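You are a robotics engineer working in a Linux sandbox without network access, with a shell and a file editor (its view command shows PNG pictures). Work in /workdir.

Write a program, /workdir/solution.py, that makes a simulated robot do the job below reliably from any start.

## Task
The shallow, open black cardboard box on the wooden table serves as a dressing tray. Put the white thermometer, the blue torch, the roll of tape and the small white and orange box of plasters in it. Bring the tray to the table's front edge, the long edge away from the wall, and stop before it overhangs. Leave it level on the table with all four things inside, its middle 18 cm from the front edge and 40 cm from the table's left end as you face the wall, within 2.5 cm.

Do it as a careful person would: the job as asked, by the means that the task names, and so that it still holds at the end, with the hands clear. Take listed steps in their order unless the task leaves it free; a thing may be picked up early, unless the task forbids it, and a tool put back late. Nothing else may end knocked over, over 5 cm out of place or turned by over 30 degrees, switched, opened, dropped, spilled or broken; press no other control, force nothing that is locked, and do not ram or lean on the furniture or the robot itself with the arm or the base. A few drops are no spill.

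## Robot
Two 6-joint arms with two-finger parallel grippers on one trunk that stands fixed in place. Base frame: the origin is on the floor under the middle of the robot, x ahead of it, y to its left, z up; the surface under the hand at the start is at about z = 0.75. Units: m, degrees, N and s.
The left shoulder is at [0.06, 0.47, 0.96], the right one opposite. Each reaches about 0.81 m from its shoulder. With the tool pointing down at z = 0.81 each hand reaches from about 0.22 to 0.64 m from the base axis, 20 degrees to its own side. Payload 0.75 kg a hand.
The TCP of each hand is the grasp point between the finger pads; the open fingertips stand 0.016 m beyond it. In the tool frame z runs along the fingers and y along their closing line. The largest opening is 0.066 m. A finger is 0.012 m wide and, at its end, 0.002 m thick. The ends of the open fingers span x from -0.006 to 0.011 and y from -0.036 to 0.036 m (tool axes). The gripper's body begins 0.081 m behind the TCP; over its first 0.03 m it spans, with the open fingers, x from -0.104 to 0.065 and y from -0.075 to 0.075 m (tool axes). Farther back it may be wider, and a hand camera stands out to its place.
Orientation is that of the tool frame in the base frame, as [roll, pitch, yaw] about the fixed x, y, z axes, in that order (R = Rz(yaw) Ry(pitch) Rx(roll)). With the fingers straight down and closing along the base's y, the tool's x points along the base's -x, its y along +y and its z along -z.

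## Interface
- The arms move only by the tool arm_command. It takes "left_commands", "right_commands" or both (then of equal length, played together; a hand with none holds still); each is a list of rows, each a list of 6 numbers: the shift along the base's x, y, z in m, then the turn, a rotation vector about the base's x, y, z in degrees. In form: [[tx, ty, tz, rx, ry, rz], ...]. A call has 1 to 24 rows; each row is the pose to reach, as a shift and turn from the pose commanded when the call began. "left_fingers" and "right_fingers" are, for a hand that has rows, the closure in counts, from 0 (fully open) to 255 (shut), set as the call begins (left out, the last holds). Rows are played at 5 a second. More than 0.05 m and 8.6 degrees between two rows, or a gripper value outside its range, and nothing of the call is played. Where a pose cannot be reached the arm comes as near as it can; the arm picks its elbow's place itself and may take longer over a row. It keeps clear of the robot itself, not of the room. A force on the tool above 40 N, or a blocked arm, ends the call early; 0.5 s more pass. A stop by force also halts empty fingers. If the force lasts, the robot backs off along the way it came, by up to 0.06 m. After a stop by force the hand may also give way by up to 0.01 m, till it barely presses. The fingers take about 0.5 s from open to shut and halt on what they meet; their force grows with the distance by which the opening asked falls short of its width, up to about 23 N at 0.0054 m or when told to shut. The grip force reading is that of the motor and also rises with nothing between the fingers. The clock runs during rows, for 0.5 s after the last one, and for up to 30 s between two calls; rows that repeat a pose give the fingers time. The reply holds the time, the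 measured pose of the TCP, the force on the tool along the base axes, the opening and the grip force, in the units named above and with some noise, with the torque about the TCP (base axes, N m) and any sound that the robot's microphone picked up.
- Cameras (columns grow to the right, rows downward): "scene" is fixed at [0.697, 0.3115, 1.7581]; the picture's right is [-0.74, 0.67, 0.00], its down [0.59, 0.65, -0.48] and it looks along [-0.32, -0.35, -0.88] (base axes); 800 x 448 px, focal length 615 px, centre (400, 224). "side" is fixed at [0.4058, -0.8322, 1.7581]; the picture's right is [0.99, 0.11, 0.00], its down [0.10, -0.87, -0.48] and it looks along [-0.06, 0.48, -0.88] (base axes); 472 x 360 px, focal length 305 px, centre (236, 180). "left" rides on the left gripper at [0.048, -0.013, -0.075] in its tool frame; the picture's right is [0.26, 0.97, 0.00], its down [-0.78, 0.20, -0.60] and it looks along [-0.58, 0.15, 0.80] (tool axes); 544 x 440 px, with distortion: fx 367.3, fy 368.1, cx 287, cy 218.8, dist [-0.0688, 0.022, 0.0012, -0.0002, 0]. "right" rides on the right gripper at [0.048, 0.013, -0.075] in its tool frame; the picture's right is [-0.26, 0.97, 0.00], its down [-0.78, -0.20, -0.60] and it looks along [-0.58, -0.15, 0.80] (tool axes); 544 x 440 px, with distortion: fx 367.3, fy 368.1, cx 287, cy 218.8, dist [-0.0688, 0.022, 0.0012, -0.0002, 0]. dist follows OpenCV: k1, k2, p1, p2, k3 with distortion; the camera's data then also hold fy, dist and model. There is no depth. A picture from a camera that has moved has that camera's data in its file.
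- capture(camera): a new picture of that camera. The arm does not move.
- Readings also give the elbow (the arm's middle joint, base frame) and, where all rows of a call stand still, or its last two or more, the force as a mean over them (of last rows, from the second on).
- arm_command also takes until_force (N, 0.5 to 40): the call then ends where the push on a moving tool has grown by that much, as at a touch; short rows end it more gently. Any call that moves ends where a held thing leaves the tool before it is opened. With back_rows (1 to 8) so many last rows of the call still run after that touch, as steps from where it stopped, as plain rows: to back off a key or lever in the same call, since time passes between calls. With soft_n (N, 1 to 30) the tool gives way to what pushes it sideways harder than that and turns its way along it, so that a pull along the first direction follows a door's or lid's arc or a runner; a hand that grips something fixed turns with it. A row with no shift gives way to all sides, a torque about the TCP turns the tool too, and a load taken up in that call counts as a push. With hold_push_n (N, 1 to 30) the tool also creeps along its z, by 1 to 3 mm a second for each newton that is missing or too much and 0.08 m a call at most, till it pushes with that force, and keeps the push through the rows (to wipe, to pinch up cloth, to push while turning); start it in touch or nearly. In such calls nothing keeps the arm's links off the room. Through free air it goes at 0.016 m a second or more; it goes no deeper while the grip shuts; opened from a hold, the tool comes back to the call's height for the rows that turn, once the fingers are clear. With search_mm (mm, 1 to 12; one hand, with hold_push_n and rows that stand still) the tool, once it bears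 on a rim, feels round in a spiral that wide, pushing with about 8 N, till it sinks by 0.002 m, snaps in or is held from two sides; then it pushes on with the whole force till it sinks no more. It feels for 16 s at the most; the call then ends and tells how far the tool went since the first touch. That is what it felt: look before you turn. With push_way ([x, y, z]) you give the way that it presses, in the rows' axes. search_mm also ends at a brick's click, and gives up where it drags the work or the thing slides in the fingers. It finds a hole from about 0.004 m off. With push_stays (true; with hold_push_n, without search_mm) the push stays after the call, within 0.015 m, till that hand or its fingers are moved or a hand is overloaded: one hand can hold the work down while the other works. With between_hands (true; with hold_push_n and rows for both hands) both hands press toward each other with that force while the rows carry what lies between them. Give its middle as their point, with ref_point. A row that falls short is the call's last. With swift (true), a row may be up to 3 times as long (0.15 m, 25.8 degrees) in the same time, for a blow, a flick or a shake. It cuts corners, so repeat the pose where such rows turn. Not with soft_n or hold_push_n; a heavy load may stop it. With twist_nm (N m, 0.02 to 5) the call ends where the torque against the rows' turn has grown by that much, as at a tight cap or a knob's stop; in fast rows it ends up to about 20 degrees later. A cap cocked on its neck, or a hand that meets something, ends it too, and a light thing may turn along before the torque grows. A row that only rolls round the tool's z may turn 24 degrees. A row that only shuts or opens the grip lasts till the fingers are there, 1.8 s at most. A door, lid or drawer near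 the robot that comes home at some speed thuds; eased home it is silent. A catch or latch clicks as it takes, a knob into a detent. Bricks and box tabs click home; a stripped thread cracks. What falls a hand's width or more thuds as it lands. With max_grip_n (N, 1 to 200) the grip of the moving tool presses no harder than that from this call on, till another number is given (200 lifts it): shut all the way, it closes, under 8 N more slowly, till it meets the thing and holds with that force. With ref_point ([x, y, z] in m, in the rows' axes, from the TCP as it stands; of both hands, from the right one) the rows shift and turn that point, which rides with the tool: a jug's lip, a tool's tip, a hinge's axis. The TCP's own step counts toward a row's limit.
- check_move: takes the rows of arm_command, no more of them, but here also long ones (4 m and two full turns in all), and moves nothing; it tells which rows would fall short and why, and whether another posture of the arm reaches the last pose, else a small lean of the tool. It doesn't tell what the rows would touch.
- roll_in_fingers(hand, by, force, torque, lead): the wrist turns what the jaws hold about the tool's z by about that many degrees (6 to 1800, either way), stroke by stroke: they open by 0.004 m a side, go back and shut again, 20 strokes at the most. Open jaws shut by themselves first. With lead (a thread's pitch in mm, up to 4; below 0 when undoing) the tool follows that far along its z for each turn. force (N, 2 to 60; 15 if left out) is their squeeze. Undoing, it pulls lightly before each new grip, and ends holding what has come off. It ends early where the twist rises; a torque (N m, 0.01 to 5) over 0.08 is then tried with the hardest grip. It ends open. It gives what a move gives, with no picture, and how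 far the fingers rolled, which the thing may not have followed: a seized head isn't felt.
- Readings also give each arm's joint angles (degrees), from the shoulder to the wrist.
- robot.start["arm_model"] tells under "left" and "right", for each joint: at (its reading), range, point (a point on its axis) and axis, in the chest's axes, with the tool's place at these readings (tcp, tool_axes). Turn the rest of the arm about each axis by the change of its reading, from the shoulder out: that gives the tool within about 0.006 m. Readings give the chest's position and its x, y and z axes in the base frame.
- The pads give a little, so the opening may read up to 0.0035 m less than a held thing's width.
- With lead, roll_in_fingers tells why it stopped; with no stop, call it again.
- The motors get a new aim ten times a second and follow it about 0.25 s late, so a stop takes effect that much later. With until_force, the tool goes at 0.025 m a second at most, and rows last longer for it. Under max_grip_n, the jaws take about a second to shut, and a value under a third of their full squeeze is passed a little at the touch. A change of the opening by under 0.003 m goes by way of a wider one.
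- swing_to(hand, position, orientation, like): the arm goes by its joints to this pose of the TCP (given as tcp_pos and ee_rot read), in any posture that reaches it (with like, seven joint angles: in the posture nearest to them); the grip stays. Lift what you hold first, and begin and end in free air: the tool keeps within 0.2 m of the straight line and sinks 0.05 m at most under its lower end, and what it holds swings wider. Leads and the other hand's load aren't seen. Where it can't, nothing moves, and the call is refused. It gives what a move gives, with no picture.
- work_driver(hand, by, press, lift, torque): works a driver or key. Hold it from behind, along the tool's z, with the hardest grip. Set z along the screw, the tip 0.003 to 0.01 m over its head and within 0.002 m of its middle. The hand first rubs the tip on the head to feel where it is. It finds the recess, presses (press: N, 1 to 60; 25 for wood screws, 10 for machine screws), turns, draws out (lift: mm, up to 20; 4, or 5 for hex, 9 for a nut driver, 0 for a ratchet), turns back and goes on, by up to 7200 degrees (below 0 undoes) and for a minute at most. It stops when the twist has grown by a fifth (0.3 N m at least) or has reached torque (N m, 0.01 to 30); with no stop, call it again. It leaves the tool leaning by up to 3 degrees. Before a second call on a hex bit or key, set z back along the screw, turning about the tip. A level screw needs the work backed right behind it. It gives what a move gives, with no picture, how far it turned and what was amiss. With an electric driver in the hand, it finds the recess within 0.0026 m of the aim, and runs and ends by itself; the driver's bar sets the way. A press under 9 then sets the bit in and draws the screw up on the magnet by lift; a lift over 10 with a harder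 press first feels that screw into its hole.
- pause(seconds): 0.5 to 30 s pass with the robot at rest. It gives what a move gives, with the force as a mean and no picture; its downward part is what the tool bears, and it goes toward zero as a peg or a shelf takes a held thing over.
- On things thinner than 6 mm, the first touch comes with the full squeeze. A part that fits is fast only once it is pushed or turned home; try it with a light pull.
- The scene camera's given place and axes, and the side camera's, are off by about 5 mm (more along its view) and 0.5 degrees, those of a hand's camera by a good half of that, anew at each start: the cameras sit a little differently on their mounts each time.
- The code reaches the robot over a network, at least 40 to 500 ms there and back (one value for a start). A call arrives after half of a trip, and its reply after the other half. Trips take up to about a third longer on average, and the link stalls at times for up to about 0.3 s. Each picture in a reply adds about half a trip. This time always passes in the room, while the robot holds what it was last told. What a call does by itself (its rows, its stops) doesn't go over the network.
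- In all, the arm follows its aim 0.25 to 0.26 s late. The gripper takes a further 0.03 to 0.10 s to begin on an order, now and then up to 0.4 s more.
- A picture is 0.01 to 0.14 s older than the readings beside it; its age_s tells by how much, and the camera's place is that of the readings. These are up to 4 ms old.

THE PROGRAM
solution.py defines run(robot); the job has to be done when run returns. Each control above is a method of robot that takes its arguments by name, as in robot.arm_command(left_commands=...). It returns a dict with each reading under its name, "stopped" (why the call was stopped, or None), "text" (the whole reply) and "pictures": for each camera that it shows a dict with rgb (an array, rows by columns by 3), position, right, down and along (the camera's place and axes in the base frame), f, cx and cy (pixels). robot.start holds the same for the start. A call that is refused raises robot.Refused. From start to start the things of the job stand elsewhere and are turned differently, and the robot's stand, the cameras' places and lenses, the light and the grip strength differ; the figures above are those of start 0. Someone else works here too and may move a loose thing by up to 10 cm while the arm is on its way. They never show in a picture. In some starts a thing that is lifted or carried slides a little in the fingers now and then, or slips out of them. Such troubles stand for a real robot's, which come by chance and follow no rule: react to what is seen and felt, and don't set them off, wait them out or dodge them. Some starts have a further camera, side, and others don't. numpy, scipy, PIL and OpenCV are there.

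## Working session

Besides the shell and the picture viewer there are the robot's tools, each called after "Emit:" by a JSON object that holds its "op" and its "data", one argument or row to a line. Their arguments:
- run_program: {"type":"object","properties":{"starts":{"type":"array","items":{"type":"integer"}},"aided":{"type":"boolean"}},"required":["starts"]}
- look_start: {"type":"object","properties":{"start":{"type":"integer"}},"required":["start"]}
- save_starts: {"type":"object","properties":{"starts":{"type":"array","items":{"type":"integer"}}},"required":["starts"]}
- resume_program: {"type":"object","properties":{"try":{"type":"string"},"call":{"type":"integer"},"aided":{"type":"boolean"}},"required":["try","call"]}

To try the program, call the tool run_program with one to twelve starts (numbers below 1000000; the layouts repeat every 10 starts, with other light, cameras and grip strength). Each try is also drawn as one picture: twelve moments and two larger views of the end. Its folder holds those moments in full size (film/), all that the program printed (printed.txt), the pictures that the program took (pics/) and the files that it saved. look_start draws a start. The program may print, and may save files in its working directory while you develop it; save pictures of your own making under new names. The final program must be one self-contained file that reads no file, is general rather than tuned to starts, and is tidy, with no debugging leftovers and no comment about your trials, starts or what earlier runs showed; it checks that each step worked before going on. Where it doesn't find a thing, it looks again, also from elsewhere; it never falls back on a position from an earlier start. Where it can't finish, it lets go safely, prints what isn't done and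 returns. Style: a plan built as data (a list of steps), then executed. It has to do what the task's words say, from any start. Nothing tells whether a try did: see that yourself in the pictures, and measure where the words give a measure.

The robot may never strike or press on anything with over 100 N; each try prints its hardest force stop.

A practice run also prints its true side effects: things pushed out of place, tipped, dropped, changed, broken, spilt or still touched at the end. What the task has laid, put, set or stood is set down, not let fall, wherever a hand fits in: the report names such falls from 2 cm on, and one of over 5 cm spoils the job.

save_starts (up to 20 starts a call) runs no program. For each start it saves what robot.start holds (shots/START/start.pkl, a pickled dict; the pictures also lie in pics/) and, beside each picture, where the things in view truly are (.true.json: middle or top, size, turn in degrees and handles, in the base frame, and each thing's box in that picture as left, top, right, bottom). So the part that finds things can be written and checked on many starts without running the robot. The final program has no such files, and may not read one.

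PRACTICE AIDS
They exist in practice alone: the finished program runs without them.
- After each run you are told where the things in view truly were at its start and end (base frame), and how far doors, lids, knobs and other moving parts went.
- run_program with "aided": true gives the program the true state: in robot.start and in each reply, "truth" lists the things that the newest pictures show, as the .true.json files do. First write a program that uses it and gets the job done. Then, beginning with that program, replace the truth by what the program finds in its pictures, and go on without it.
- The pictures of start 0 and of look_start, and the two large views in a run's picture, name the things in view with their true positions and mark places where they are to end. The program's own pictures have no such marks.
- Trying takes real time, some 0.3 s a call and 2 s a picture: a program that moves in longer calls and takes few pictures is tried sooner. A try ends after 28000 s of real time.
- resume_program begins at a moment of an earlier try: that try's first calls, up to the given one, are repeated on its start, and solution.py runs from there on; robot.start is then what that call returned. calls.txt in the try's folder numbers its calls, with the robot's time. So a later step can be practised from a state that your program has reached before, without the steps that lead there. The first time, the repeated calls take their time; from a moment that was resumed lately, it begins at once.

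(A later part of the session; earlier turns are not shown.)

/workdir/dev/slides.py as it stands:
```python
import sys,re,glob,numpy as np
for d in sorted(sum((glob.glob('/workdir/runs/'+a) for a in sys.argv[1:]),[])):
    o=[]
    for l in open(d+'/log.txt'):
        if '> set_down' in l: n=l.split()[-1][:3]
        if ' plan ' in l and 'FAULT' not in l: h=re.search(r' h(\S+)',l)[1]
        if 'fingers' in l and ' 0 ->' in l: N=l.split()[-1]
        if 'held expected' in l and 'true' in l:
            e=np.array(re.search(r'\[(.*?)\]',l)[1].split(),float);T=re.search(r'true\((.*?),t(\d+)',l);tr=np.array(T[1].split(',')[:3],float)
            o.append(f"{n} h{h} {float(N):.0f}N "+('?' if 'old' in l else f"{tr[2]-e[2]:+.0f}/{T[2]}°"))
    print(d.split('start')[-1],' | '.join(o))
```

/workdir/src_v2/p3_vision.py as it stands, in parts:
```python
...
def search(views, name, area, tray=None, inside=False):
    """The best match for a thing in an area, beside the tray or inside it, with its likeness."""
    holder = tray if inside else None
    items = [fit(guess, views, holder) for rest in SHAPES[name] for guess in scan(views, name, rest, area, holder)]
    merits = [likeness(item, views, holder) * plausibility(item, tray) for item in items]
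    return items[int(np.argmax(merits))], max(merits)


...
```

Emit:
{"op": "run_program", "data": {
  "starts": [38,39,40,41,42,43,44,45,46,47,48,49],
  "aided": true
}}

```text
start 38: the program ran to its end; ended at 558 s after 399 calls; force stops 0; side effects: none; picture: runs/016_start38/film.png
truly, at the start (base frame, m): digital thermometer middle [0.287, -0.335, 0.755], turned 85.0 degrees; shoe box top [0.485, 0.09, 0.754], turned -90.0 degrees; pocket torch middle [0.273, 0.341, 0.767], turned 128.0 degrees; plaster tape roll middle [0.375, -0.293, 0.762], turned -126.0 degrees; box of fabric plasters middle [0.35, -0.124, 0.802], turned 87.0 degrees; black shoe box middle [0.485, 0.09, 0.792], turned -90.0 degrees; table front strip top [0.272, -0.2, 0.75], turned -90.0 degrees; long wrapped bandage middle [0.466, -0.216, 0.762]; thermometer button middle [0.283, -0.388, 0.762], slid to -0.0 (shut 0.0, open 0.001); torch switch middle [0.271, 0.343, 0.784], slid to 0.0 (shut 0.0, open 0.008); torn foil wrapper middle [0.562, -0.269, 0.753]; paper scrap middle [0.528, -0.333, 0.754]; torn paper sleeve middle [0.591, -0.236, 0.754]; red latch middle [0.66, -0.063, 0.848], turned to 0.0 degrees (shut 0.0, open 70.0); clear case lid middle [0.51, -0.448, 0.778], turned to -0.0 degrees (shut 0.0, open 95.0); alcohol swab sachet middle [0.525, -0.425, 0.756]
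truly, at the end (base frame, m): digital thermometer middle [0.318, 0.07, 0.759], turned 135.0 degrees; shoe box top [0.329, 0.003, 0.754], turned -90.0 degrees; pocket torch middle [0.33, -0.038, 0.771], turned -89.0 degrees; plaster tape roll middle [0.291, 0.036, 0.766], turned 46.0 degrees; box of fabric plasters middle [0.294, -0.071, 0.806], turned 90.0 degrees; black shoe box middle [0.329, 0.003, 0.792], turned -90.0 degrees; table front strip top [0.272, -0.2, 0.75], turned -90.0 degrees; long wrapped bandage middle [0.466, -0.216, 0.762]; torch switch middle [0.33, -0.04, 0.788], slid to -0.0 (shut 0.0, open 0.008); clear case lid middle [0.51, -0.448, 0.778], turned to -0.0 degrees (shut 0.0, open 95.0); paper scrap middle [0.528, -0.333, 0.754]; iodine swab sachet middle [0.52, -0.431, 0.758]; thermometer button middle [0.356, 0.032, 0.766], slid to -0.0 (shut 0.0, open 0.001); clear plastic case middle [0.509, -0.448, 0.761], turned -118.0 degrees; alcohol swab sachet middle [0.496, -0.473, 0.756]; alcohol swab sachet middle [0.525, -0.425, 0.756]
truly, parts that move: thermometer button slides from 0 (shut) to 1 (open) mm: -0 at the start, -0 to -0 on the way, -0 at the end; torch switch slides from 0 (shut) to 8 (open) mm: 0 at the start, 0 to 0 on the way, -0 at the end; red latch turns from 0 (shut) to 70 (open) degrees: 0 at the start, 0 to 0 on the way, 0 at the end; clear case lid turns from 0 (shut) to 95 (open) degrees: -0 at the start, -0 to -0 on the way, -0 at the end; carton flap turns from 0 (shut) to 88 (open) degrees: -0 at the start, -0 to -0 on the way, -0 at the end; first-aid box lid turns from 0 (shut) to 90 (open) degrees: -0 at the start, -0 to -0 on the way, -0 at the end; red carry handle turns from 0 (shut) to 90 (open) degrees: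 -0 at the start, -0 to -0 on the way, -0 at the end
Done: all four things are in the tray, and the tray is at its place.

start 39: the program ran to its end; ended at 634 s after 365 calls; force stops 0; side effects: none; picture: runs/016_start39/film.png
truly, at the start (base frame, m): digital thermometer middle [0.227, -0.346, 0.755], turned -114.0 degrees; shoe box top [0.501, -0.013, 0.754], turned -90.0 degrees; pocket torch middle [0.3, 0.24, 0.767], turned 38.0 degrees; plaster tape roll middle [0.43, -0.351, 0.762], turned -177.0 degrees; box of fabric plasters middle [0.211, -0.023, 0.802], turned 88.0 degrees; black shoe box middle [0.501, -0.013, 0.792], turned -90.0 degrees; table front strip top [0.322, -0.3, 0.75], turned -90.0 degrees; torch switch middle [0.302, 0.242, 0.784], slid to 0.0 (shut 0.0, open 0.008); long wrapped bandage middle [0.516, -0.316, 0.762]; long gauze roll middle [0.668, 0.04, 0.763]; red latch middle [0.71, -0.163, 0.848], turned to 0.0 degrees (shut 0.0, open 70.0)
truly, at the end (base frame, m): digital thermometer middle [0.362, -0.128, 0.759], turned 88.0 degrees; shoe box top [0.369, -0.099, 0.754], turned -90.0 degrees; pocket torch middle [0.367, -0.042, 0.771], turned 1.0 degrees; plaster tape roll middle [0.405, -0.133, 0.766], turned 102.0 degrees; box of fabric plasters middle [0.333, -0.178, 0.806], turned -89.0 degrees; black shoe box middle [0.369, -0.099, 0.792], turned -90.0 degrees; table front strip top [0.322, -0.3, 0.75], turned -90.0 degrees; long wrapped bandage middle [0.516, -0.316, 0.762]
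truly, parts that move: torch switch slides from 0 (shut) to 8 (open) mm: 0 at the start, 0 to 0 on the way, -0 at the end; red latch turns from 0 (shut) to 70 (open) degrees: 0 at the start, 0 to 0 on the way, 0 at the end; thermometer button slides from 0 (shut) to 1 (open) mm: -0 at the start, -0 to -0 on the way, -0 at the end; clear case lid turns from 0 (shut) to 95 (open) degrees: -0 at the start, -0 to -0 on the way, -0 at the end; first-aid box lid turns from 0 (shut) to 90 (open) degrees: -0 at the start, -0 to -0 on the way, -0 at the end; red carry handle turns from 0 (shut) to 90 (open) degrees: -0 at the start, -0 to -0 on the way, -0 at the end
put the plasters in the tray: there is no safe way to take the plasters to the tray from where it is on edge
find the plasters: the plasters is nowhere to be seen
Done: all four things are in the tray, and the tray is at its place.

start 40: the program ran to its end; ended at 390 s after 255 calls; force stops 0; side effects: none; picture: runs/016_start40/film.png
truly, at the start (base frame, m): digital thermometer middle [0.371, -0.186, 0.755], turned 177.0 degrees; shoe box top [0.523, -0.001, 0.754], turned -90.0 degrees; pocket torch middle [0.283, 0.115, 0.767], turned -118.0 degrees; plaster tape roll middle [0.387, -0.095, 0.762], turned -109.0 degrees; box of fabric plasters middle [0.291, -0.017, 0.802], turned 36.0 degrees; black shoe box middle [0.523, -0.001, 0.792], turned -90.0 degrees; table front strip top [0.372, -0.2, 0.75], turned -90.0 degrees; torch switch middle [0.282, 0.113, 0.784], slid to 0.0 (shut 0.0, open 0.008); thermometer button middle [0.425, -0.188, 0.762], slid to -0.0 (shut 0.0, open 0.001); long wrapped bandage middle [0.566, -0.216, 0.762]
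truly, at the end (base frame, m): digital thermometer middle [0.425, -0.051, 0.759], turned -127.0 degrees; shoe box top [0.424, 0.004, 0.754], turned -90.0 degrees; pocket torch middle [0.423, 0.047, 0.771], turned -96.0 degrees; plaster tape roll middle [0.465, -0.055, 0.766], turned 167.0 degrees; box of fabric plasters middle [0.389, 0.094, 0.806], turned 86.0 degrees; black shoe box middle [0.424, 0.004, 0.792], turned -90.0 degrees; table front strip top [0.372, -0.2, 0.75], turned -90.0 degrees; torch switch middle [0.423, 0.045, 0.788], slid to 0.0 (shut 0.0, open 0.008); long wrapped bandage middle [0.566, -0.216, 0.762]
truly, parts that move: torch switch slides from 0 (shut) to 8 (open) mm: 0 at the start, 0 to 0 on the way, 0 at the end; thermometer button slides from 0 (shut) to 1 (open) mm: -0 at the start, -0 to -0 on the way, -0 at the end; clear case lid turns from 0 (shut) to 95 (open) degrees: -0 at the start, -0 to -0 on the way, -0 at the end; red latch turns from 0 (shut) to 70 (open) degrees: 0 at the start, 0 to 0 on the way, 0 at the end; first-aid box lid turns from 0 (shut) to 90 (open) degrees: -0 at the start, -0 to -0 on the way, -0 at the end
Done: all four things are in the tray, and the tray is at its place.

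start 41: the program ran to its end; ended at 452 s after 342 calls; force stops 0; side effects: none; picture: runs/016_start41/film.png
truly, at the start (base frame, m): digital thermometer middle [0.3, -0.264, 0.755], turned -127.0 degrees; shoe box top [0.474, 0.073, 0.754], turned -90.0 degrees; pocket torch middle [0.404, 0.301, 0.767], turned 135.0 degrees; plaster tape roll middle [0.258, -0.093, 0.762], turned -3.0 degrees; box of fabric plasters middle [0.342, 0.07, 0.802], turned 46.0 degrees; black shoe box middle [0.474, 0.073, 0.792], turned -90.0 degrees; table front strip top [0.272, -0.15, 0.75], turned -90.0 degrees; thermometer button middle [0.333, -0.221, 0.762], slid to -0.0 (shut 0.0, open 0.001); long wrapped bandage middle [0.466, -0.166, 0.762]; torch switch middle [0.402, 0.303, 0.784], slid to 0.0 (shut 0.0, open 0.008); red latch middle [0.66, -0.013, 0.848], turned to 0.0 degrees (shut 0.0, open 70.0); torn foil wrapper middle [0.562, -0.219, 0.753]; paper scrap middle [0.528, -0.283, 0.754]; torn paper sleeve middle [0.591, -0.186, 0.754]
truly, at the end (base frame, m): digital thermometer middle [0.318, 0.125, 0.759], turned 138.0 degrees; shoe box top [0.329, 0.054, 0.754], turned -89.0 degrees; pocket torch middle [0.33, 0.052, 0.771], turned 139.0 degrees; plaster tape roll middle [0.34, 0.154, 0.766], turned -143.0 degrees; box of fabric plasters middle [0.325, -0.021, 0.806], turned 86.0 degrees; black shoe box middle [0.329, 0.054, 0.792], turned -89.0 degrees; table front strip top [0.272, -0.15, 0.75], turned -90.0 degrees; long wrapped bandage middle [0.466, -0.166, 0.762]; thermometer button middle [0.358, 0.09, 0.766], slid to -0.0 (shut 0.0, open 0.001); torch switch middle [0.327, 0.053, 0.788], slid to -0.0 (shut 0.0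, open 0.008); clear case lid middle [0.509, -0.398, 0.778], turned to -0.0 degrees (shut 0.0, open 95.0); alcohol swab sachet middle [0.496, -0.423, 0.756]; paper scrap middle [0.528, -0.283, 0.754]; clear plastic case middle [0.509, -0.398, 0.761], turned -118.0 degrees; iodine swab sachet middle [0.52, -0.381, 0.758]; alcohol swab sachet middle [0.525, -0.375, 0.756]
truly, parts that move: thermometer button slides from 0 (shut) to 1 (open) mm: -0 at the start, -0 to -0 on the way, -0 at the end; torch switch slides from 0 (shut) to 8 (open) mm: 0 at the start, 0 to 0 on the way, -0 at the end; red latch turns from 0 (shut) to 70 (open) degrees: 0 at the start, 0 to 0 on the way, 0 at the end; clear case lid turns from 0 (shut) to 95 (open) degrees: -0 at the start, -0 to -0 on the way, -0 at the end; first-aid box lid turns from 0 (shut) to 90 (open) degrees: -0 at the start, -0 to -0 on the way, -0 at the end; red carry handle turns from 0 (shut) to 90 (open) degrees: -0 at the start, -0 to -0 on the way, -0 at the end
Done: all four things are in the tray, and the tray is at its place.

start 42: the program ran to its end; ended at 376 s after 258 calls; force stops 0; side effects: none; picture: runs/016_start42/film.png
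truly, at the start (base frame, m): digital thermometer middle [0.325, -0.171, 0.755], turned 47.0 degrees; shoe box top [0.568, -0.042, 0.754], turned -90.0 degrees; pocket torch middle [0.337, 0.243, 0.767], turned -111.0 degrees; plaster tape roll middle [0.453, -0.098, 0.762], turned -149.0 degrees; box of fabric plasters middle [0.282, -0.061, 0.802], turned -92.0 degrees; black shoe box middle [0.568, -0.042, 0.792], turned -90.0 degrees; table front strip top [0.372, -0.25, 0.75], turned -90.0 degrees; torch switch middle [0.337, 0.24, 0.784], slid to 0.0 (shut 0.0, open 0.008); long wrapped bandage middle [0.566, -0.266, 0.762]; paper scrap middle [0.628, -0.383, 0.754]; torn foil wrapper middle [0.662, -0.319, 0.753]; torn paper sleeve middle [0.691, -0.286, 0.754]; long gauze roll middle [0.718, 0.09, 0.763]
truly, at the end (base frame, m): digital thermometer middle [0.428, -0.11, 0.759], turned -2.0 degrees; shoe box top [0.425, -0.045, 0.754], turned -90.0 degrees; pocket torch middle [0.435, 0.006, 0.771], turned 127.0 degrees; plaster tape roll middle [0.419, -0.066, 0.766], turned -145.0 degrees; box of fabric plasters middle [0.396, -0.134, 0.806], turned 177.0 degrees; black shoe box middle [0.425, -0.045, 0.792], turned -90.0 degrees; table front strip top [0.372, -0.25, 0.75], turned -90.0 degrees; long wrapped bandage middle [0.566, -0.266, 0.762]; torch switch middle [0.434, 0.008, 0.788], slid to 0.0 (shut 0.0, open 0.008)
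truly, parts that move: torch switch slides from 0 (shut) to 8 (open) mm: 0 at the start, 0 to 0 on the way, 0 at the end; thermometer button slides from 0 (shut) to 1 (open) mm: -0 at the start, -0 to -0 on the way, -0 at the end; clear case lid turns from 0 (shut) to 95 (open) degrees: -0 at the start, -0 to -0 on the way, -0 at the end; red latch turns from 0 (shut) to 70 (open) degrees: 0 at the start, 0 to 0 on the way, 0 at the end; first-aid box lid turns from 0 (shut) to 90 (open) degrees: -0 at the start, -0 to -0 on the way, -0 at the end; red carry handle turns from 0 (shut) to 90 (open) degrees: -0 at the start, -0 to -0 on the way, -0 at the end
Done: all four things are in the tray, and the tray is at its place.

start 43: the program ran to its end; ended at 363 s after 265 calls; force stops 0; side effects: none; picture: runs/016_start43/film.png
truly, at the start (base frame, m): digital thermometer middle [0.363, -0.321, 0.755], turned 71.0 degrees; shoe box top [0.518, -0.009, 0.754], turned -90.0 degrees; pocket torch middle [0.365, 0.244, 0.767], turned -86.0 degrees; plaster tape roll middle [0.399, -0.089, 0.762], turned 48.0 degrees; box of fabric plasters middle [0.268, 0.045, 0.802], turned -29.0 degrees; black shoe box middle [0.518, -0.009, 0.792], turned -90.0 degrees; table front strip top [0.322, -0.25, 0.75], turned -90.0 degrees; torch switch middle [0.365, 0.241, 0.784], slid to 0.0 (shut 0.0, open 0.008); thermometer button middle [0.345, -0.371, 0.762], slid to -0.0 (shut 0.0, open 0.001); long wrapped bandage middle [0.516, -0.266, 0.762]; red latch middle [0.71, -0.113, 0.848], turned to 0.0 degrees (shut 0.0, open 70.0); torn foil wrapper middle [0.612, -0.319, 0.753]; paper scrap middle [0.578, -0.383, 0.754]; torn paper sleeve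 middle [0.641, -0.286, 0.754]
truly, at the end (base frame, m): digital thermometer middle [0.364, -0.106, 0.759], turned -123.0 degrees; shoe box top [0.372, -0.048, 0.754], turned -91.0 degrees; pocket torch middle [0.376, 0.006, 0.771], turned -1.0 degrees; plaster tape roll middle [0.413, -0.096, 0.766], turned 38.0 degrees; box of fabric plasters middle [0.361, -0.051, 0.806], turned -124.0 degrees; black shoe box middle [0.372, -0.048, 0.792], turned -91.0 degrees; table front strip top [0.322, -0.25, 0.75], turned -90.0 degrees; long wrapped bandage middle [0.516, -0.266, 0.762]; torch switch middle [0.378, 0.006, 0.788], slid to 0.0 (shut 0.0, open 0.008); thermometer button middle [0.393, -0.061, 0.766], slid to -0.0 (shut 0.0, open 0.001)
truly, parts that move: torch switch slides from 0 (shut) to 8 (open) mm: 0 at the start, 0 to 0 on the way, 0 at the end; thermometer button slides from 0 (shut) to 1 (open) mm: -0 at the start, -0 to -0 on the way, -0 at the end; red latch turns from 0 (shut) to 70 (open) degrees: 0 at the start, 0 to 0 on the way, 0 at the end; clear case lid turns from 0 (shut) to 95 (open) degrees: -0 at the start, -0 to -0 on the way, -0 at the end; first-aid box lid turns from 0 (shut) to 90 (open) degrees: -0 at the start, -0 to -0 on the way, -0 at the end; red carry handle turns from 0 (shut) to 90 (open) degrees: -0 at the start, -0 to -0 on the way, -0 at the end
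Done: all four things are in the tray, and the tray is at its place.

start 44: the program ran to its end; ended at 378 s after 258 calls; force stops 0; side effects: none; picture: runs/016_start44/film.png
truly, at the start (base frame, m): digital thermometer middle [0.365, -0.127, 0.755], turned -11.0 degrees; shoe box top [0.52, 0.006, 0.754], turned -90.0 degrees; pocket torch middle [0.478, 0.215, 0.767], turned 59.0 degrees; plaster tape roll middle [0.484, -0.325, 0.762], turned 111.0 degrees; box of fabric plasters middle [0.289, -0.033, 0.802], turned -163.0 degrees; black shoe box middle [0.52, 0.006, 0.792], turned -90.0 degrees; table front strip top [0.372, -0.25, 0.75], turned -90.0 degrees; thermometer button middle [0.313, -0.116, 0.762], slid to -0.0 (shut 0.0, open 0.001); torch switch middle [0.479, 0.217, 0.784], slid to 0.0 (shut 0.0, open 0.008); long wrapped bandage middle [0.566, -0.266, 0.762]; long gauze roll middle [0.718, 0.09, 0.763]
truly, at the end (base frame, m): digital thermometer middle [0.428, -0.096, 0.759], turned -125.0 degrees; shoe box top [0.423, -0.046, 0.754], turned -89.0 degrees; pocket torch middle [0.422, 0.004, 0.771], turned 89.0 degrees; plaster tape roll middle [0.395, -0.074, 0.766], turned 81.0 degrees; box of fabric plasters middle [0.458, -0.108, 0.806], turned -123.0 degrees; black shoe box middle [0.423, -0.046, 0.792], turned -89.0 degrees; table front strip top [0.372, -0.25, 0.75], turned -90.0 degrees; torch switch middle [0.421, 0.006, 0.788], slid to -0.0 (shut 0.0, open 0.008); long wrapped bandage middle [0.566, -0.266, 0.762]
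truly, parts that move: thermometer button slides from 0 (shut) to 1 (open) mm: -0 at the start, -0 to -0 on the way, -0 at the end; torch switch slides from 0 (shut) to 8 (open) mm: 0 at the start, 0 to 0 on the way, -0 at the end; clear case lid turns from 0 (shut) to 95 (open) degrees: -0 at the start, -0 to -0 on the way, -0 at the end; red latch turns from 0 (shut) to 70 (open) degrees: 0 at the start, 0 to 0 on the way, 0 at the end; first-aid box lid turns from 0 (shut) to 90 (open) degrees: -0 at the start, -0 to -0 on the way, -0 at the end; red carry handle turns from 0 (shut) to 90 (open) degrees: -0 at the start, -0 to -0 on the way, -0 at the end
Done: all four things are in the tray, and the tray is at its place.

start 45: the program ran to its end; ended at 529 s after 355 calls; force stops 0; side effects: none; picture: runs/016_start45/film.png
truly, at the start (base frame, m): digital thermometer middle [0.279, -0.281, 0.755], turned 131.0 degrees; shoe box top [0.489, 0.065, 0.754], turned -90.0 degrees; pocket torch middle [0.32, 0.071, 0.767], turned 17.0 degrees; plaster tape roll middle [0.388, -0.193, 0.762], turned 130.0 degrees; box of fabric plasters middle [0.406, -0.116, 0.802], turned -94.0 degrees; black shoe box middle [0.489, 0.065, 0.792], turned -90.0 degrees; table front strip top [0.322, -0.25, 0.75], turned -90.0 degrees; torch switch middle [0.322, 0.071, 0.784], slid to 0.0 (shut 0.0, open 0.008); thermometer button middle [0.315, -0.321, 0.762], slid to -0.0 (shut 0.0, open 0.001); long wrapped bandage middle [0.516, -0.266, 0.762]; paper scrap middle [0.578, -0.383, 0.754]; torn foil wrapper middle [0.612, -0.319, 0.753]; torn paper sleeve middle [0.641, -0.286, 0.754]; long gauze roll middle [0.668, 0.09, 0.763]; clear case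 lid middle [0.559, -0.498, 0.778], turned to -0.0 degrees (shut 0.0, open 95.0); red latch middle [0.71, -0.113, 0.848], turned to 0.0 degrees (shut 0.0, open 70.0)
truly, at the end (base frame, m): digital thermometer middle [0.363, 0.014, 0.759], turned 138.0 degrees; shoe box top [0.373, -0.046, 0.754], turned -90.0 degrees; pocket torch middle [0.38, -0.076, 0.771], turned -55.0 degrees; plaster tape roll middle [0.382, 0.05, 0.766], turned 72.0 degrees; box of fabric plasters middle [0.352, -0.124, 0.806], turned -85.0 degrees; black shoe box middle [0.373, -0.046, 0.792], turned -90.0 degrees; table front strip top [0.322, -0.25, 0.75], turned -90.0 degrees; torch switch middle [0.381, -0.078, 0.788], slid to -0.0 (shut 0.0, open 0.008); long wrapped bandage middle [0.516, -0.266, 0.762]
truly, parts that move: torch switch slides from 0 (shut) to 8 (open) mm: 0 at the start, 0 to 0 on the way, -0 at the end; thermometer button slides from 0 (shut) to 1 (open) mm: -0 at the start, -0 to -0 on the way, -0 at the end; clear case lid turns from 0 (shut) to 95 (open) degrees: -0 at the start, -0 to -0 on the way, -0 at the end; red latch turns from 0 (shut) to 70 (open) degrees: 0 at the start, 0 to 0 on the way, 0 at the end; first-aid box lid turns from 0 (shut) to 90 (open) degrees: -0 at the start, -0 to -0 on the way, -0 at the end; red carry handle turns from 0 (shut) to 90 (open) degrees: -0 at the start, -0 to -0 on the way, -0 at the end
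Done: all four things are in the tray, and the tray is at its place.

start 46: the program ran to its end; ended at 529 s after 351 calls; force stops 0; side effects: none; picture: runs/016_start46/film.png
truly, at the start (base frame, m): digital thermometer middle [0.275, -0.286, 0.755], turned -74.0 degrees; shoe box top [0.532, 0.069, 0.754], turned -90.0 degrees; pocket torch middle [0.397, 0.334, 0.767], turned -49.0 degrees; plaster tape roll middle [0.342, -0.053, 0.762], turned -61.0 degrees; box of fabric plasters middle [0.39, 0.101, 0.802], turned -37.0 degrees; black shoe box middle [0.532, 0.069, 0.792], turned -90.0 degrees; table front strip top [0.322, -0.15, 0.75], turned -90.0 degrees; torch switch middle [0.399, 0.332, 0.784], slid to 0.0 (shut 0.0, open 0.008); thermometer button middle [0.26, -0.235, 0.762], slid to -0.0 (shut 0.0, open 0.001); long wrapped bandage middle [0.516, -0.166, 0.762]; torn foil wrapper middle [0.612, -0.219, 0.753]; paper scrap middle [0.578, -0.283, 0.754]; torn paper sleeve middle [0.641, -0.186, 0.754]; red latch middle [0.71, -0.013, 0.848], turned to 0.0 degrees (shut 0.0, open 70.0); long gauze roll middle [0.668, 0.19, 0.763]
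truly, at the end (base frame, m): digital thermometer middle [0.359, 0.104, 0.759], turned -88.0 degrees; shoe box top [0.371, 0.053, 0.754], turned -91.0 degrees; pocket torch middle [0.398, 0.107, 0.771], turned -88.0 degrees; plaster tape roll middle [0.332, 0.102, 0.766], turned 164.0 degrees; box of fabric plasters middle [0.36, 0.015, 0.806], turned -29.0 degrees; black shoe box middle [0.371, 0.053, 0.792], turned -91.0 degrees; table front strip top [0.322, -0.15, 0.75], turned -90.0 degrees; torch switch middle [0.398, 0.104, 0.788], slid to -0.0 (shut 0.0, open 0.008); long wrapped bandage middle [0.516, -0.166, 0.762]; clear case lid middle [0.56, -0.398, 0.778], turned to -0.0 degrees (shut 0.0, open 95.0); alcohol swab sachet middle [0.546, -0.423, 0.756]; clear plastic case middle [0.559, -0.398, 0.761], turned -118.0 degrees; paper scrap middle [0.578, -0.283, 0.754]; iodine swab sachet middle [0.57, -0.381, 0.758]
truly, parts that move: torch switch slides from 0 (shut) to 8 (open) mm: 0 at the start, 0 to 0 on the way, -0 at the end; thermometer button slides from 0 (shut) to 1 (open) mm: -0 at the start, -0 to -0 on the way, -0 at the end; red latch turns from 0 (shut) to 70 (open) degrees: 0 at the start, 0 to 0 on the way, 0 at the end; clear case lid turns from 0 (shut) to 95 (open) degrees: -0 at the start, -0 to -0 on the way, -0 at the end; first-aid box lid turns from 0 (shut) to 90 (open) degrees: -0 at the start, -0 to -0 on the way, -0 at the end; red carry handle turns from 0 (shut) to 90 (open) degrees: -0 at the start, -0 to -0 on the way, -0 at the end
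put the torch in the tray: a move was stopped (stopped in row 10 (left hand): the held thing left the tool; the commanded pose is now the measured one)
Done: all four things are in the tray, and the tray is at its place.

start 47: the program ran to its end; ended at 602 s after 410 calls; force stops 0; side effects: gauze long was pushed out of place; picture: runs/016_start47/film.png
truly, at the start (base frame, m): digital thermometer middle [0.344, -0.143, 0.755], turned 177.0 degrees; shoe box top [0.516, 0.09, 0.754], turned -90.0 degrees; pocket torch middle [0.296, 0.142, 0.767], turned -17.0 degrees; plaster tape roll middle [0.442, -0.259, 0.762], turned 144.0 degrees; box of fabric plasters middle [0.313, 0.026, 0.802], turned 34.0 degrees; black shoe box middle [0.516, 0.09, 0.792], turned -90.0 degrees; table front strip top [0.322, -0.25, 0.75], turned -90.0 degrees; torch switch middle [0.299, 0.141, 0.784], slid to 0.0 (shut 0.0, open 0.008); thermometer button middle [0.398, -0.146, 0.762], slid to -0.0 (shut 0.0, open 0.001); long wrapped bandage middle [0.516, -0.266, 0.762]; red latch middle [0.71, -0.113, 0.848], turned to 0.0 degrees (shut 0.0, open 70.0); torn foil wrapper middle [0.612, -0.319, 0.753]; torn paper sleeve middle [0.641, -0.286, 0.754]
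truly, at the end (base frame, m): digital thermometer middle [0.354, -0.015, 0.759], turned -61.0 degrees; shoe box top [0.373, -0.048, 0.754], turned -70.0 degrees; pocket torch middle [0.389, 0.007, 0.771], turned 121.0 degrees; plaster tape roll middle [0.33, -0.032, 0.766], turned 55.0 degrees; box of fabric plasters middle [0.358, -0.083, 0.806], turned 124.0 degrees; black shoe box middle [0.373, -0.048, 0.792], turned -70.0 degrees; table front strip top [0.322, -0.25, 0.75], turned -90.0 degrees; thermometer button middle [0.328, 0.032, 0.766], slid to -0.0 (shut 0.0, open 0.001); long wrapped bandage middle [0.516, -0.266, 0.762]; torch switch middle [0.388, 0.01, 0.788], slid to 0.0 (shut 0.0, open 0.008)
truly, parts that move: torch switch slides from 0 (shut) to 8 (open) mm: 0 at the start, 0 to 0 on the way, 0 at the end; thermometer button slides from 0 (shut) to 1 (open) mm: -0 at the start, -0 to -0 on the way, -0 at the end; red latch turns from 0 (shut) to 70 (open) degrees: 0 at the start, 0 to 0 on the way, 0 at the end; clear case lid turns from 0 (shut) to 95 (open) degrees: -0 at the start, -0 to -0 on the way, -0 at the end; first-aid box lid turns from 0 (shut) to 90 (open) degrees: -0 at the start, -0 to -0 on the way, -0 at the end; red carry handle turns from 0 (shut) to 90 (open) degrees: -0 at the start, -0 to -0 on the way, -0 at the end
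put the torch in the tray: a move was stopped (stopped in row 13 (left hand): the held thing left the tool; the commanded pose is now the measured one)
Done: all four things are in the tray, and the tray is at its place.

start 48: the program ran to its end; ended at 566 s after 408 calls; force stops 0; side effects: none; picture: runs/016_start48/film.png
truly, at the start (base frame, m): digital thermometer middle [0.287, -0.335, 0.755], turned 85.0 degrees; shoe box top [0.485, 0.09, 0.754], turned -90.0 degrees; pocket torch middle [0.273, 0.341, 0.767], turned 128.0 degrees; plaster tape roll middle [0.375, -0.293, 0.762], turned -126.0 degrees; box of fabric plasters middle [0.35, -0.124, 0.802], turned 87.0 degrees; black shoe box middle [0.485, 0.09, 0.792], turned -90.0 degrees; table front strip top [0.272, -0.2, 0.75], turned -90.0 degrees; long wrapped bandage middle [0.466, -0.216, 0.762]; torch switch middle [0.271, 0.343, 0.784], slid to 0.0 (shut 0.0, open 0.008); thermometer button middle [0.283, -0.388, 0.762], slid to -0.0 (shut 0.0, open 0.001); red latch middle [0.66, -0.063, 0.848], turned to 0.0 degrees (shut 0.0, open 70.0); torn foil wrapper middle [0.562, -0.269, 0.753]; paper scrap middle [0.528, -0.333, 0.754]; torn paper sleeve middle [0.591, -0.236, 0.754]
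truly, at the end (base frame, m): digital thermometer middle [0.334, 0.046, 0.759], turned -78.0 degrees; shoe box top [0.33, 0.001, 0.754], turned -90.0 degrees; pocket torch middle [0.327, -0.038, 0.771], turned 0.0 degrees; plaster tape roll middle [0.295, 0.06, 0.766], turned -25.0 degrees; box of fabric plasters middle [0.364, 0.07, 0.806], turned 107.0 degrees; black shoe box middle [0.33, 0.001, 0.792], turned -90.0 degrees; table front strip top [0.272, -0.2, 0.75], turned -90.0 degrees; long wrapped bandage middle [0.466, -0.216, 0.762]; torch switch middle [0.329, -0.037, 0.788], slid to -0.0 (shut 0.0, open 0.008); clear case lid middle [0.509, -0.448, 0.778], turned to -0.0 degrees (shut 0.0, open 95.0); paper scrap middle [0.528, -0.333, 0.754]; iodine swab sachet middle [0.52, -0.431, 0.758]; clear plastic case middle [0.509, -0.448, 0.761], turned -118.0 degrees; alcohol swab sachet middle [0.525, -0.425, 0.756]; alcohol swab sachet middle [0.496, -0.473, 0.756]; torn foil wrapper middle [0.562, -0.269, 0.753]
truly, parts that move: torch switch slides from 0 (shut) to 8 (open) mm: 0 at the start, 0 to 0 on the way, -0 at the end; thermometer button slides from 0 (shut) to 1 (open) mm: -0 at the start, -0 to -0 on the way, -0 at the end; red latch turns from 0 (shut) to 70 (open) degrees: 0 at the start, 0 to 0 on the way, 0 at the end; clear case lid turns from 0 (shut) to 95 (open) degrees: -0 at the start, -0 to -0 on the way, -0 at the end; carton flap turns from 0 (shut) to 88 (open) degrees: -0 at the start, -0 to -0 on the way, -0 at the end; first-aid box lid turns from 0 (shut) to 90 (open) degrees: -0 at the start, -0 to -0 on the way, -0 at the end; red carry handle turns from 0 (shut) to 90 (open) degrees: -0 at the start, -0 to -0 on the way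, -0 at the end
Done: all four things are in the tray, and the tray is at its place.

start 49: the program ran to its end; ended at 412 s after 300 calls; force stops 0; side effects: none; picture: runs/016_start49/film.png
truly, at the start (base frame, m): digital thermometer middle [0.227, -0.346, 0.755], turned -114.0 degrees; shoe box top [0.501, -0.013, 0.754], turned -90.0 degrees; pocket torch middle [0.3, 0.24, 0.767], turned 38.0 degrees; plaster tape roll middle [0.43, -0.351, 0.762], turned -177.0 degrees; box of fabric plasters middle [0.211, -0.023, 0.802], turned 88.0 degrees; black shoe box middle [0.501, -0.013, 0.792], turned -90.0 degrees; table front strip top [0.322, -0.3, 0.75], turned -90.0 degrees; long wrapped bandage middle [0.516, -0.316, 0.762]; paper scrap middle [0.578, -0.433, 0.754]; torn foil wrapper middle [0.612, -0.369, 0.753]; torch switch middle [0.302, 0.242, 0.784], slid to 0.0 (shut 0.0, open 0.008); clear case lid middle [0.559, -0.548, 0.778], turned to -0.0 degrees (shut 0.0, open 95.0); torn paper sleeve middle [0.641, -0.336, 0.754]; iodine swab sachet middle [0.57, -0.531, 0.758]; alcohol swab sachet middle [0.575, -0.525, 0.756]; clear plastic case middle [0.559, -0.548, 0.761], turned -118.0 degrees
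truly, at the end (base frame, m): digital thermometer middle [0.368, -0.126, 0.759], turned 87.0 degrees; shoe box top [0.372, -0.097, 0.754], turned -90.0 degrees; pocket torch middle [0.372, -0.038, 0.771], turned 0.0 degrees; plaster tape roll middle [0.405, -0.135, 0.766], turned 43.0 degrees; box of fabric plasters middle [0.337, -0.178, 0.806], turned 88.0 degrees; black shoe box middle [0.372, -0.097, 0.792], turned -90.0 degrees; table front strip top [0.322, -0.3, 0.75], turned -90.0 degrees; long wrapped bandage middle [0.516, -0.316, 0.762]
truly, parts that move: torch switch slides from 0 (shut) to 8 (open) mm: 0 at the start, 0 to 0 on the way, -0 at the end; clear case lid turns from 0 (shut) to 95 (open) degrees: -0 at the start, -0 to -0 on the way, -0 at the end; red latch turns from 0 (shut) to 70 (open) degrees: 0 at the start, 0 to 0 on the way, 0 at the end; thermometer button slides from 0 (shut) to 1 (open) mm: -0 at the start, -0 to -0 on the way, -0 at the end; first-aid box lid turns from 0 (shut) to 90 (open) degrees: -0 at the start, -0 to -0 on the way, -0 at the end; red carry handle turns from 0 (shut) to 90 (open) degrees: -0 at the start, -0 to -0 on the way, -0 at the end
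put the torch in the tray: a move was stopped (stopped in row 9 (left hand): the held thing left the tool; the commanded pose is now the measured one)
Done: all four things are in the tray, and the tray is at its place.
```

```bash
cd /workdir; python3 dev/summ.py '016_*' | cut -c1-700; python3 dev/slides.py '016_*'
```

```text
start38 theRr0.0 <rec2 therm moved 84> <rec2 therm lyin err 84 m0.00> theRr0.0 <rec4 therm moved 84> theRr2.5 <take:therm left 9.4> theL0.4 torL1.0 tapRr0.0 tapL0.6 plaL1.8 <rec32 plast stan err 24 m0.41> plaR1.9 <rec34 plast moved 24> plaL1.8 <rec36 plast stan err 23 m0.47> plaL1.6 <rec38 plast moved 23> plaR1.9 miss179 miss2
start39 [26.7 find torch] [51.7 find plasters] theR1.8 torL1.8 tapR1.0 plaR5.7 !!297.7 #183 TROUBLE put the plasters in the tray there is no safe way to take the plasters to the tray from where it is on edge [297.7 let_go ] [307.5 find plasters] !!376.6 #224 TROUBLE find the plasters the plasters is nowhere to be seen [376.6 let_go ] [388.5 find plasters] plaR6.4 miss155 miss3
start40 theR1.3 torL1.5 tapR3.0 plaL1.7 miss99 miss2
start41 theRr0.1 <rec2 therm moved 59> <rec2 therm lyin err 59 m0.00> theRr0.1 <rec4 therm moved 59> [55.3 find thermometer] theRr0.1 theL0.2 torL0.8 tapL1.8 plaR0.9 miss143 miss3
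start42 theR2.2 torL5.3 tapR3.0 plaR1.5 miss144 miss1
start43 theR1.0 torL1.7 tapR1.5 plaR1.5 miss150 <meas: left -3.2> miss3
start44 theR2.0 torL1.3 tapR3.3 plaR1.0 miss109 miss3
start45 theRr0.1 theL0.3 torL1.3 tapRr0.0 tapL0.9 plaR1.0 miss160 miss1
start46 theRr0.0 <take:therm left 7.7> theL0.5 torL2.3 !!204.2 #136 STOPPED stopped in row 10 (left hand): the held thing left the tool; the commanded pose is now the measured one !!207.0 #136 TROUBLE put the torch in the tray a move was stopped (stopped in row 10 (left hand): the held thing left the tool; the commanded pose is no [207.0 let_go ] [214.2 find torch] torL2.3 <set_:torch left -3.2> tapL1.7 plaL1.2 <set_:plast left 6.7> miss158 miss3
start47 theRr0.8 <set_:therm held off [  5.  -7. -25.] t33> theL2.8 torL2.1 <rec13 tray moved 89> <rec13 tray leve err 79 m0.31> <set_:torch held off [-17. -16. -50.] t62> <set_:torch left 91.2> [210.5 let_go ] !!216.2 #151 STOPPED stopped in row 13 (left hand): the held thing left the tool; the commanded pose is now the measured one !!219.5 #151 TROUBLE put the torch in the tray a move was stopped (stopped in row 13 (left hand): the held thing left the tool; the commanded pose is no [219.5 let_go ] [223.3 find torch] <rec14 tray moved 94> torL4.0 tapRr0.9 tapL4.9 plaL4.6 miss268 miss3
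start48 theRr0.0 <take:therm left 8.8> theL0.2 torL1.4 tapRr0.0 tapRr0.0 tapL0.2 plaL1.5 [375.4 find plasters] plaL1.6 <rec31 plast stan err 28 m0.39> [395.3 find plasters] plaL1.6 <rec34 plast stan err 24 m0.45> plaL1.4 <rec36 plast moved 24> plaL1.7 miss180 miss3
start49 [21.9 find plasters] theR1.5 torL1.5 !!136.9 #99 STOPPED stopped in row 9 (left hand): the held thing left the tool; the commanded pose is now the measured one !!139.3 #99 TROUBLE put the torch in the tray a move was stopped (stopped in row 9 (left hand): the held thing left the tool; the commanded pose is now  [139.3 let_go ] [145.4 find torch] torL1.6 tapR1.1 plaR6.0 miss151 <meas: left -3.4> miss3
38 the h-2 13N +2/1° | the h-2 13N +2/5° | tor h4 16N -3/3° | tap h4 13N +3/1° | tap h7 14N +2/6° | pla h66 13N +2/3°
39 the h-2 14N +0/9° | tor h7 22N -2/10° | tap h7 14N +2/4° | pla h78 13N -0/1°
40 the h-2 14N -4/11° | tor h7 18N -2/8° | tap h6 13N +0/7° | pla h63 14N -2/4°
41 the h-2 12N -0/2° | the h-2 14N +1/2° | tor h7 18N -2/3° | tap h7 13N +2/3° | pla h54 16N -0/3°
42 the h-2 12N +2/10° | tor h6 18N +0/13° | tap h8 16N +0/11° | pla h65 13N +2/1°
43 the h-2 13N +2/3° | tor h7 18N -4/8° | tap h7 14N +1/8° | pla h58 13N -0/1°
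44 the h-2 15N +0/9° | tor h7 18N -2/6° | tap h7 13N +4/13° | pla h60 15N -2/2°
45 the h-2 13N -1/3° | the h-2 13N -1/7° | tor h6 19N -3/11° | tap h5 13N -2/3° | tap h8 12N -0/5° | pla h59 15N -0/3°
46 the h-2 12N -2/3° | the h-2 17N -7/7° | tor h7 20N -2/14° | tap h8 12N +0/7° | pla h55 16N -1/3°
47 the h-2 16N -25/33° | the h-2 16N -3/6° | tor h5 19N -50/62° | tor h7 19N -9/18° | tap h4 12N +3/7° | tap h7 12N +0/17° | pla h68 15N +0/1°
48 the h-2 15N +3/2° | the h-2 14N +3/1° | tor h4 18N -3/4° | tap h4 14N +2/0° | tap h6 15N +2/3° | pla h65 12N +3/2°
49 the h-2 14N -2/10° | tor h6 18N -2/9° | tap h7 15N +1/6° | pla h79 13N -1/3°
```

View /workdir/runs/016_start47/film.png

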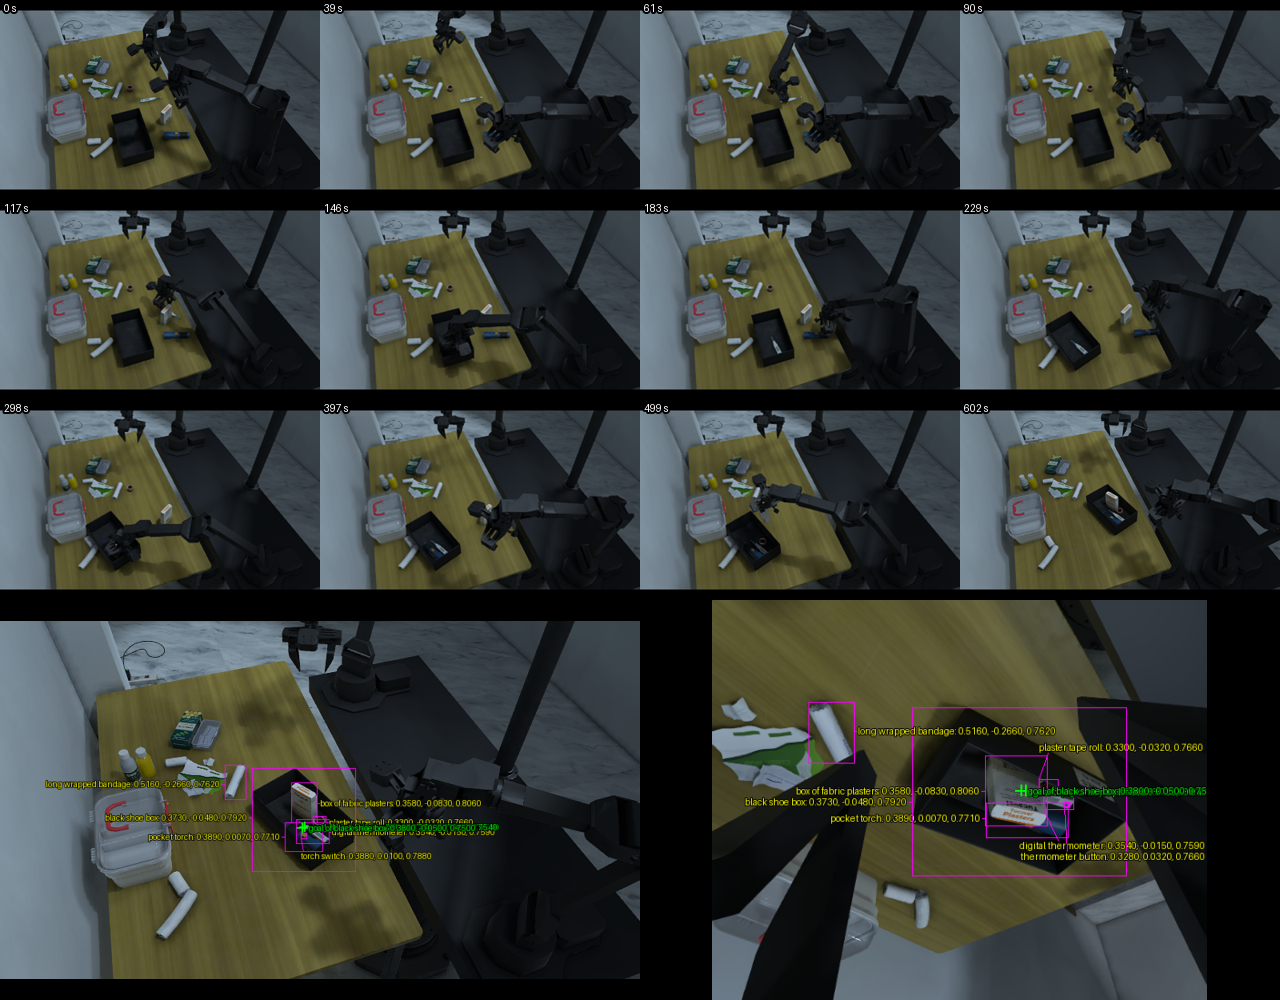

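```bash
cd /workdir; cat > dev/grips.py <<'E'
import sys,re,glob,numpy as np
name=sys.argv[1];rows=[]
for d in sorted(sum((glob.glob('/workdir/runs/'+a) for a in sys.argv[2:]),[])):
    cur=None
    for l in open(d+'/log.txt'):
        if ' plan ' in l and 'FAULT' not in l: m=re.search(r'plan (\w)\w+ (\w)\w+ c\S+ al(\S+) h(\S+) pit(\S+)/(\S+) gap',l)
        if re.search(r'rec\d+ ',l) and 'true' in l:
            q=re.search(r'-> \S+?\((\S+?),(\S+?),(\S+?)\) \S+ true\((\S+?),(\S+?),\S+?,(\S+?),',l)
        if '> take' in l:
            cur=None
            if l.split()[-1].startswith(name):
                f=np.array(q.groups(),float);a=np.radians(f[2]);e=f[:2]-f[3:5]
                cur=dict(run=d.split('/')[-1].replace('start',''),hand=m[1],al=float(m[3]),h=m[4],pit=m[5],roll=m[6],e='%+.0f/%+.0f'%(e@[np.cos(a),np.sin(a)],e@[-np.sin(a),np.cos(a)]),flip=abs((f[2]-f[5]+180)%360-180)>90,out='');rows.append(cur)
        if cur:
            if 'lower left' in l and 'left' not in cur: cur['left']=re.search(r'left (\S+)',l)[1]
            if 'fingers' in l and ' 0 ->' in l and 'w' not in cur: cur['w']=l.split()[-3];cur['N']=l.split()[-1]
            if 'left the tool' in l and 'STOPPED' in l: cur['out']+=' SLIP'
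            if 'held expected' in l and 'true' in l and 'old' not in l:
                e=np.array(re.search(r'\[(.*?)\]',l)[1].split(),float);T=re.search(r'true\((.*?),t(\d+)',l);tr=np.array(T[1].split(',')[:3],float);cur['out']+=f' dz{tr[2]-e[2]:+.0f} t{T[2]}'
for r in sorted(rows,key=lambda r:r['al']): print(r['run'],r['hand'],'al%.0f'%r['al'],'h'+r['h'],'p%s/%s'%(r['pit'],r['roll']),'e'+r['e'],'FLIP' if r['flip'] else '','l'+r.get('left',''),'w'+r.get('w',''),'N'+r.get('N',''),r['out'])
E
python3 dev/grips.py torch '01[0-3]_*' '01[56]_*'
```

```text
010_18 l al-35 h9 p8/-1 e+7/-0  l-0.7 w28.5 N17.1  dz-4 t17
016_42 l al-35 h6 p27/-2 e+0/+0  l-1.0 w28.4 N18.4  dz+0 t13
011_12 l al-34 h8 p34/-5 e-2/-1  l0.5 w29.0 N19.1  dz-2 t9
016_46 l al-32 h5 p8/0 e+2/+1  l1.2 w28.3 N19.3  SLIP
013_32 l al-31 h7 p26/-0 e-4/+1  l0.2 w28.4 N20.4  dz-1 t13
016_39 l al-28 h7 p-2/0 e-3/-0  l-0.8 w28.2 N22.4  dz-2 t10
012_27 l al-27 h9 p-11/-0 e-1/+5  l0.7 w28.5 N18.1  dz-2 t9
013_36 l al-27 h5 p11/2 e+4/-0  l0.5 w28.4 N18.1 
012_22 l al-26 h9 p28/3 e-3/-0  l0.9 w28.5 N18.6  dz-2 t19
011_14 l al-24 h8 p21/0 e+2/-3  l0.8 w28.7 N17.8  dz-2 t6
015_109 l al-24 h6 p15/-0 e-3/-3  l0.9 w29.0 N20.1  dz-5 t11
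016_47 l al-24 h5 p-7/-0 e-2/+6  l0.6 w28.2 N18.6  dz-50 t62 SLIP
013_35 l al-22 h6 p18/0 e+4/+5  l-0.6 w28.1 N18.1  dz-2 t1
013_33 l al-20 h4 p-15/0 e-3/-6  l-1.5 w28.6 N19.5  dz-4 t5
013_37 l al-18 h7 p3/14 e-5/-2  l0.3 w29.0 N17.7  dz-2 t7
016_40 l al-18 h7 p-22/-0 e-2/-3  l0.4 w28.5 N17.7  dz-2 t8
012_23 l al-17 h8 p-14/-0 e-4/-3  l0.1 w28.6 N18.5  dz-4 t6
016_46 l al-16 h7 p-10/-2 e-1/-0  l-0.2 w28.4 N20.2  dz-2 t14
016_48 l al-16 h4 p-12/-0 e+9/+0  l-0.9 w28.1 N18.3  dz-3 t4
016_49 l al-16 h6 p-11/-0 e-2/+1  l-0.9 w28.4 N17.2  SLIP
011_10 l al-15 h8 p-14/0 e-3/-4  l-2.7 w28.5 N19.3  dz-1 t7
016_41 l al-15 h7 p13/0 e+4/+0  l0.5 w28.4 N18.4  dz-2 t3
016_49 l al-15 h6 p15/-0 e-1/-1  l0.7 w28.5 N17.8  dz-2 t9
011_11 l al-13 h7 p13/0 e+6/+1  l-0.8 w28.5 N18.0  dz-2 t3
011_15 l al-13 h9 p11/0 e+5/+3  l-0.9 w28.1 N19.1  dz-3 t3
012_29 l al-13 h8 p14/0 e-4/-1  l-0.2 w28.4 N17.7  dz-2 t7
012_31 l al-13 h7 p16/-0 e+5/+1  l-0.3 w28.2 N19.6  dz-2 t3
010_18 l al-12 h8 p-18/0 e+8/+0  l0.4 w28.2 N18.6  SLIP
013_37 l al-12 h4 p1/0 e+1/+7  l-1.1 w27.4 N17.9 
016_38 l al-12 h4 p-14/0 e+9/-0  l-0.4 w28.0 N16.5  dz-3 t3
012_25 l al-11 h7 p14/0 e+1/+4  l-0.2 w28.1 N19.4  dz-2 t4
012_28 l al-10 h9 p-17/-0 e+9/-0  l-0.8 w28.4 N18.3  dz-3 t1
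012_20 l al-9 h8 p18/0 e+2/-1  l0.7 w28.3 N16.4  dz-2 t7
012_30 l al-9 h8 p19/0 e+4/-2  l-0.6 w28.3 N18.5  dz-1 t10
015_105 l al-9 h6 p9/-0 e+4/+5  l-3.0 w28.1 N18.1  dz-2 t3
011_17 l al-7 h7 p18/0 e+3/+6  l-0.7 w28.2 N19.4  dz-2 t10
016_43 l al-7 h7 p-18/-0 e-3/-4  l0.1 w28.5 N18.3  dz-4 t8
012_24 l al-5 h8 p-11/-0 e+2/-3  l-0.4 w28.5 N18.0  dz-2 t8
015_107 l al-5 h7 p-11/0 e-0/+7  l0.5 w28.3 N17.7  dz-2 t11
011_19 l al-4 h8 p21/0 e-2/+0  l0.0 w28.3 N18.8  dz-2 t6
012_21 l al-4 h8 p-10/-0 e+4/-1  l-0.7 w28.5 N18.4  dz-5 t13
013_34 l al-2 h7 p-14/-6 e-1/-1  l-0.3 w28.6 N17.6  dz-3 t5
012_26 l al-1 h9 p-13/-0 e-2/-2  l0.3 w28.1 N19.8  dz-2 t14
016_45 l al0 h6 p26/-0 e+3/+5  l-0.8 w28.2 N18.6  dz-3 t11
016_44 l al2 h7 p-15/-0 e+0/-2  l0.5 w28.5 N18.5  dz-2 t6
013_34 l al4 h5 p-15/0 e+0/-4  l1.3 w28.4 N17.6 
011_13 l al9 h8 p26/0 e+2/-3  l-0.9 w28.0 N19.5  dz-4 t2
011_16 l al10 h9 p33/-0 e+2/-1  l0.3 w28.7 N19.1  dz-2 t10
016_47 l al11 h7 p-11/-5 e-0/+7  l-0.7 w28.4 N18.9  dz-9 t18
```

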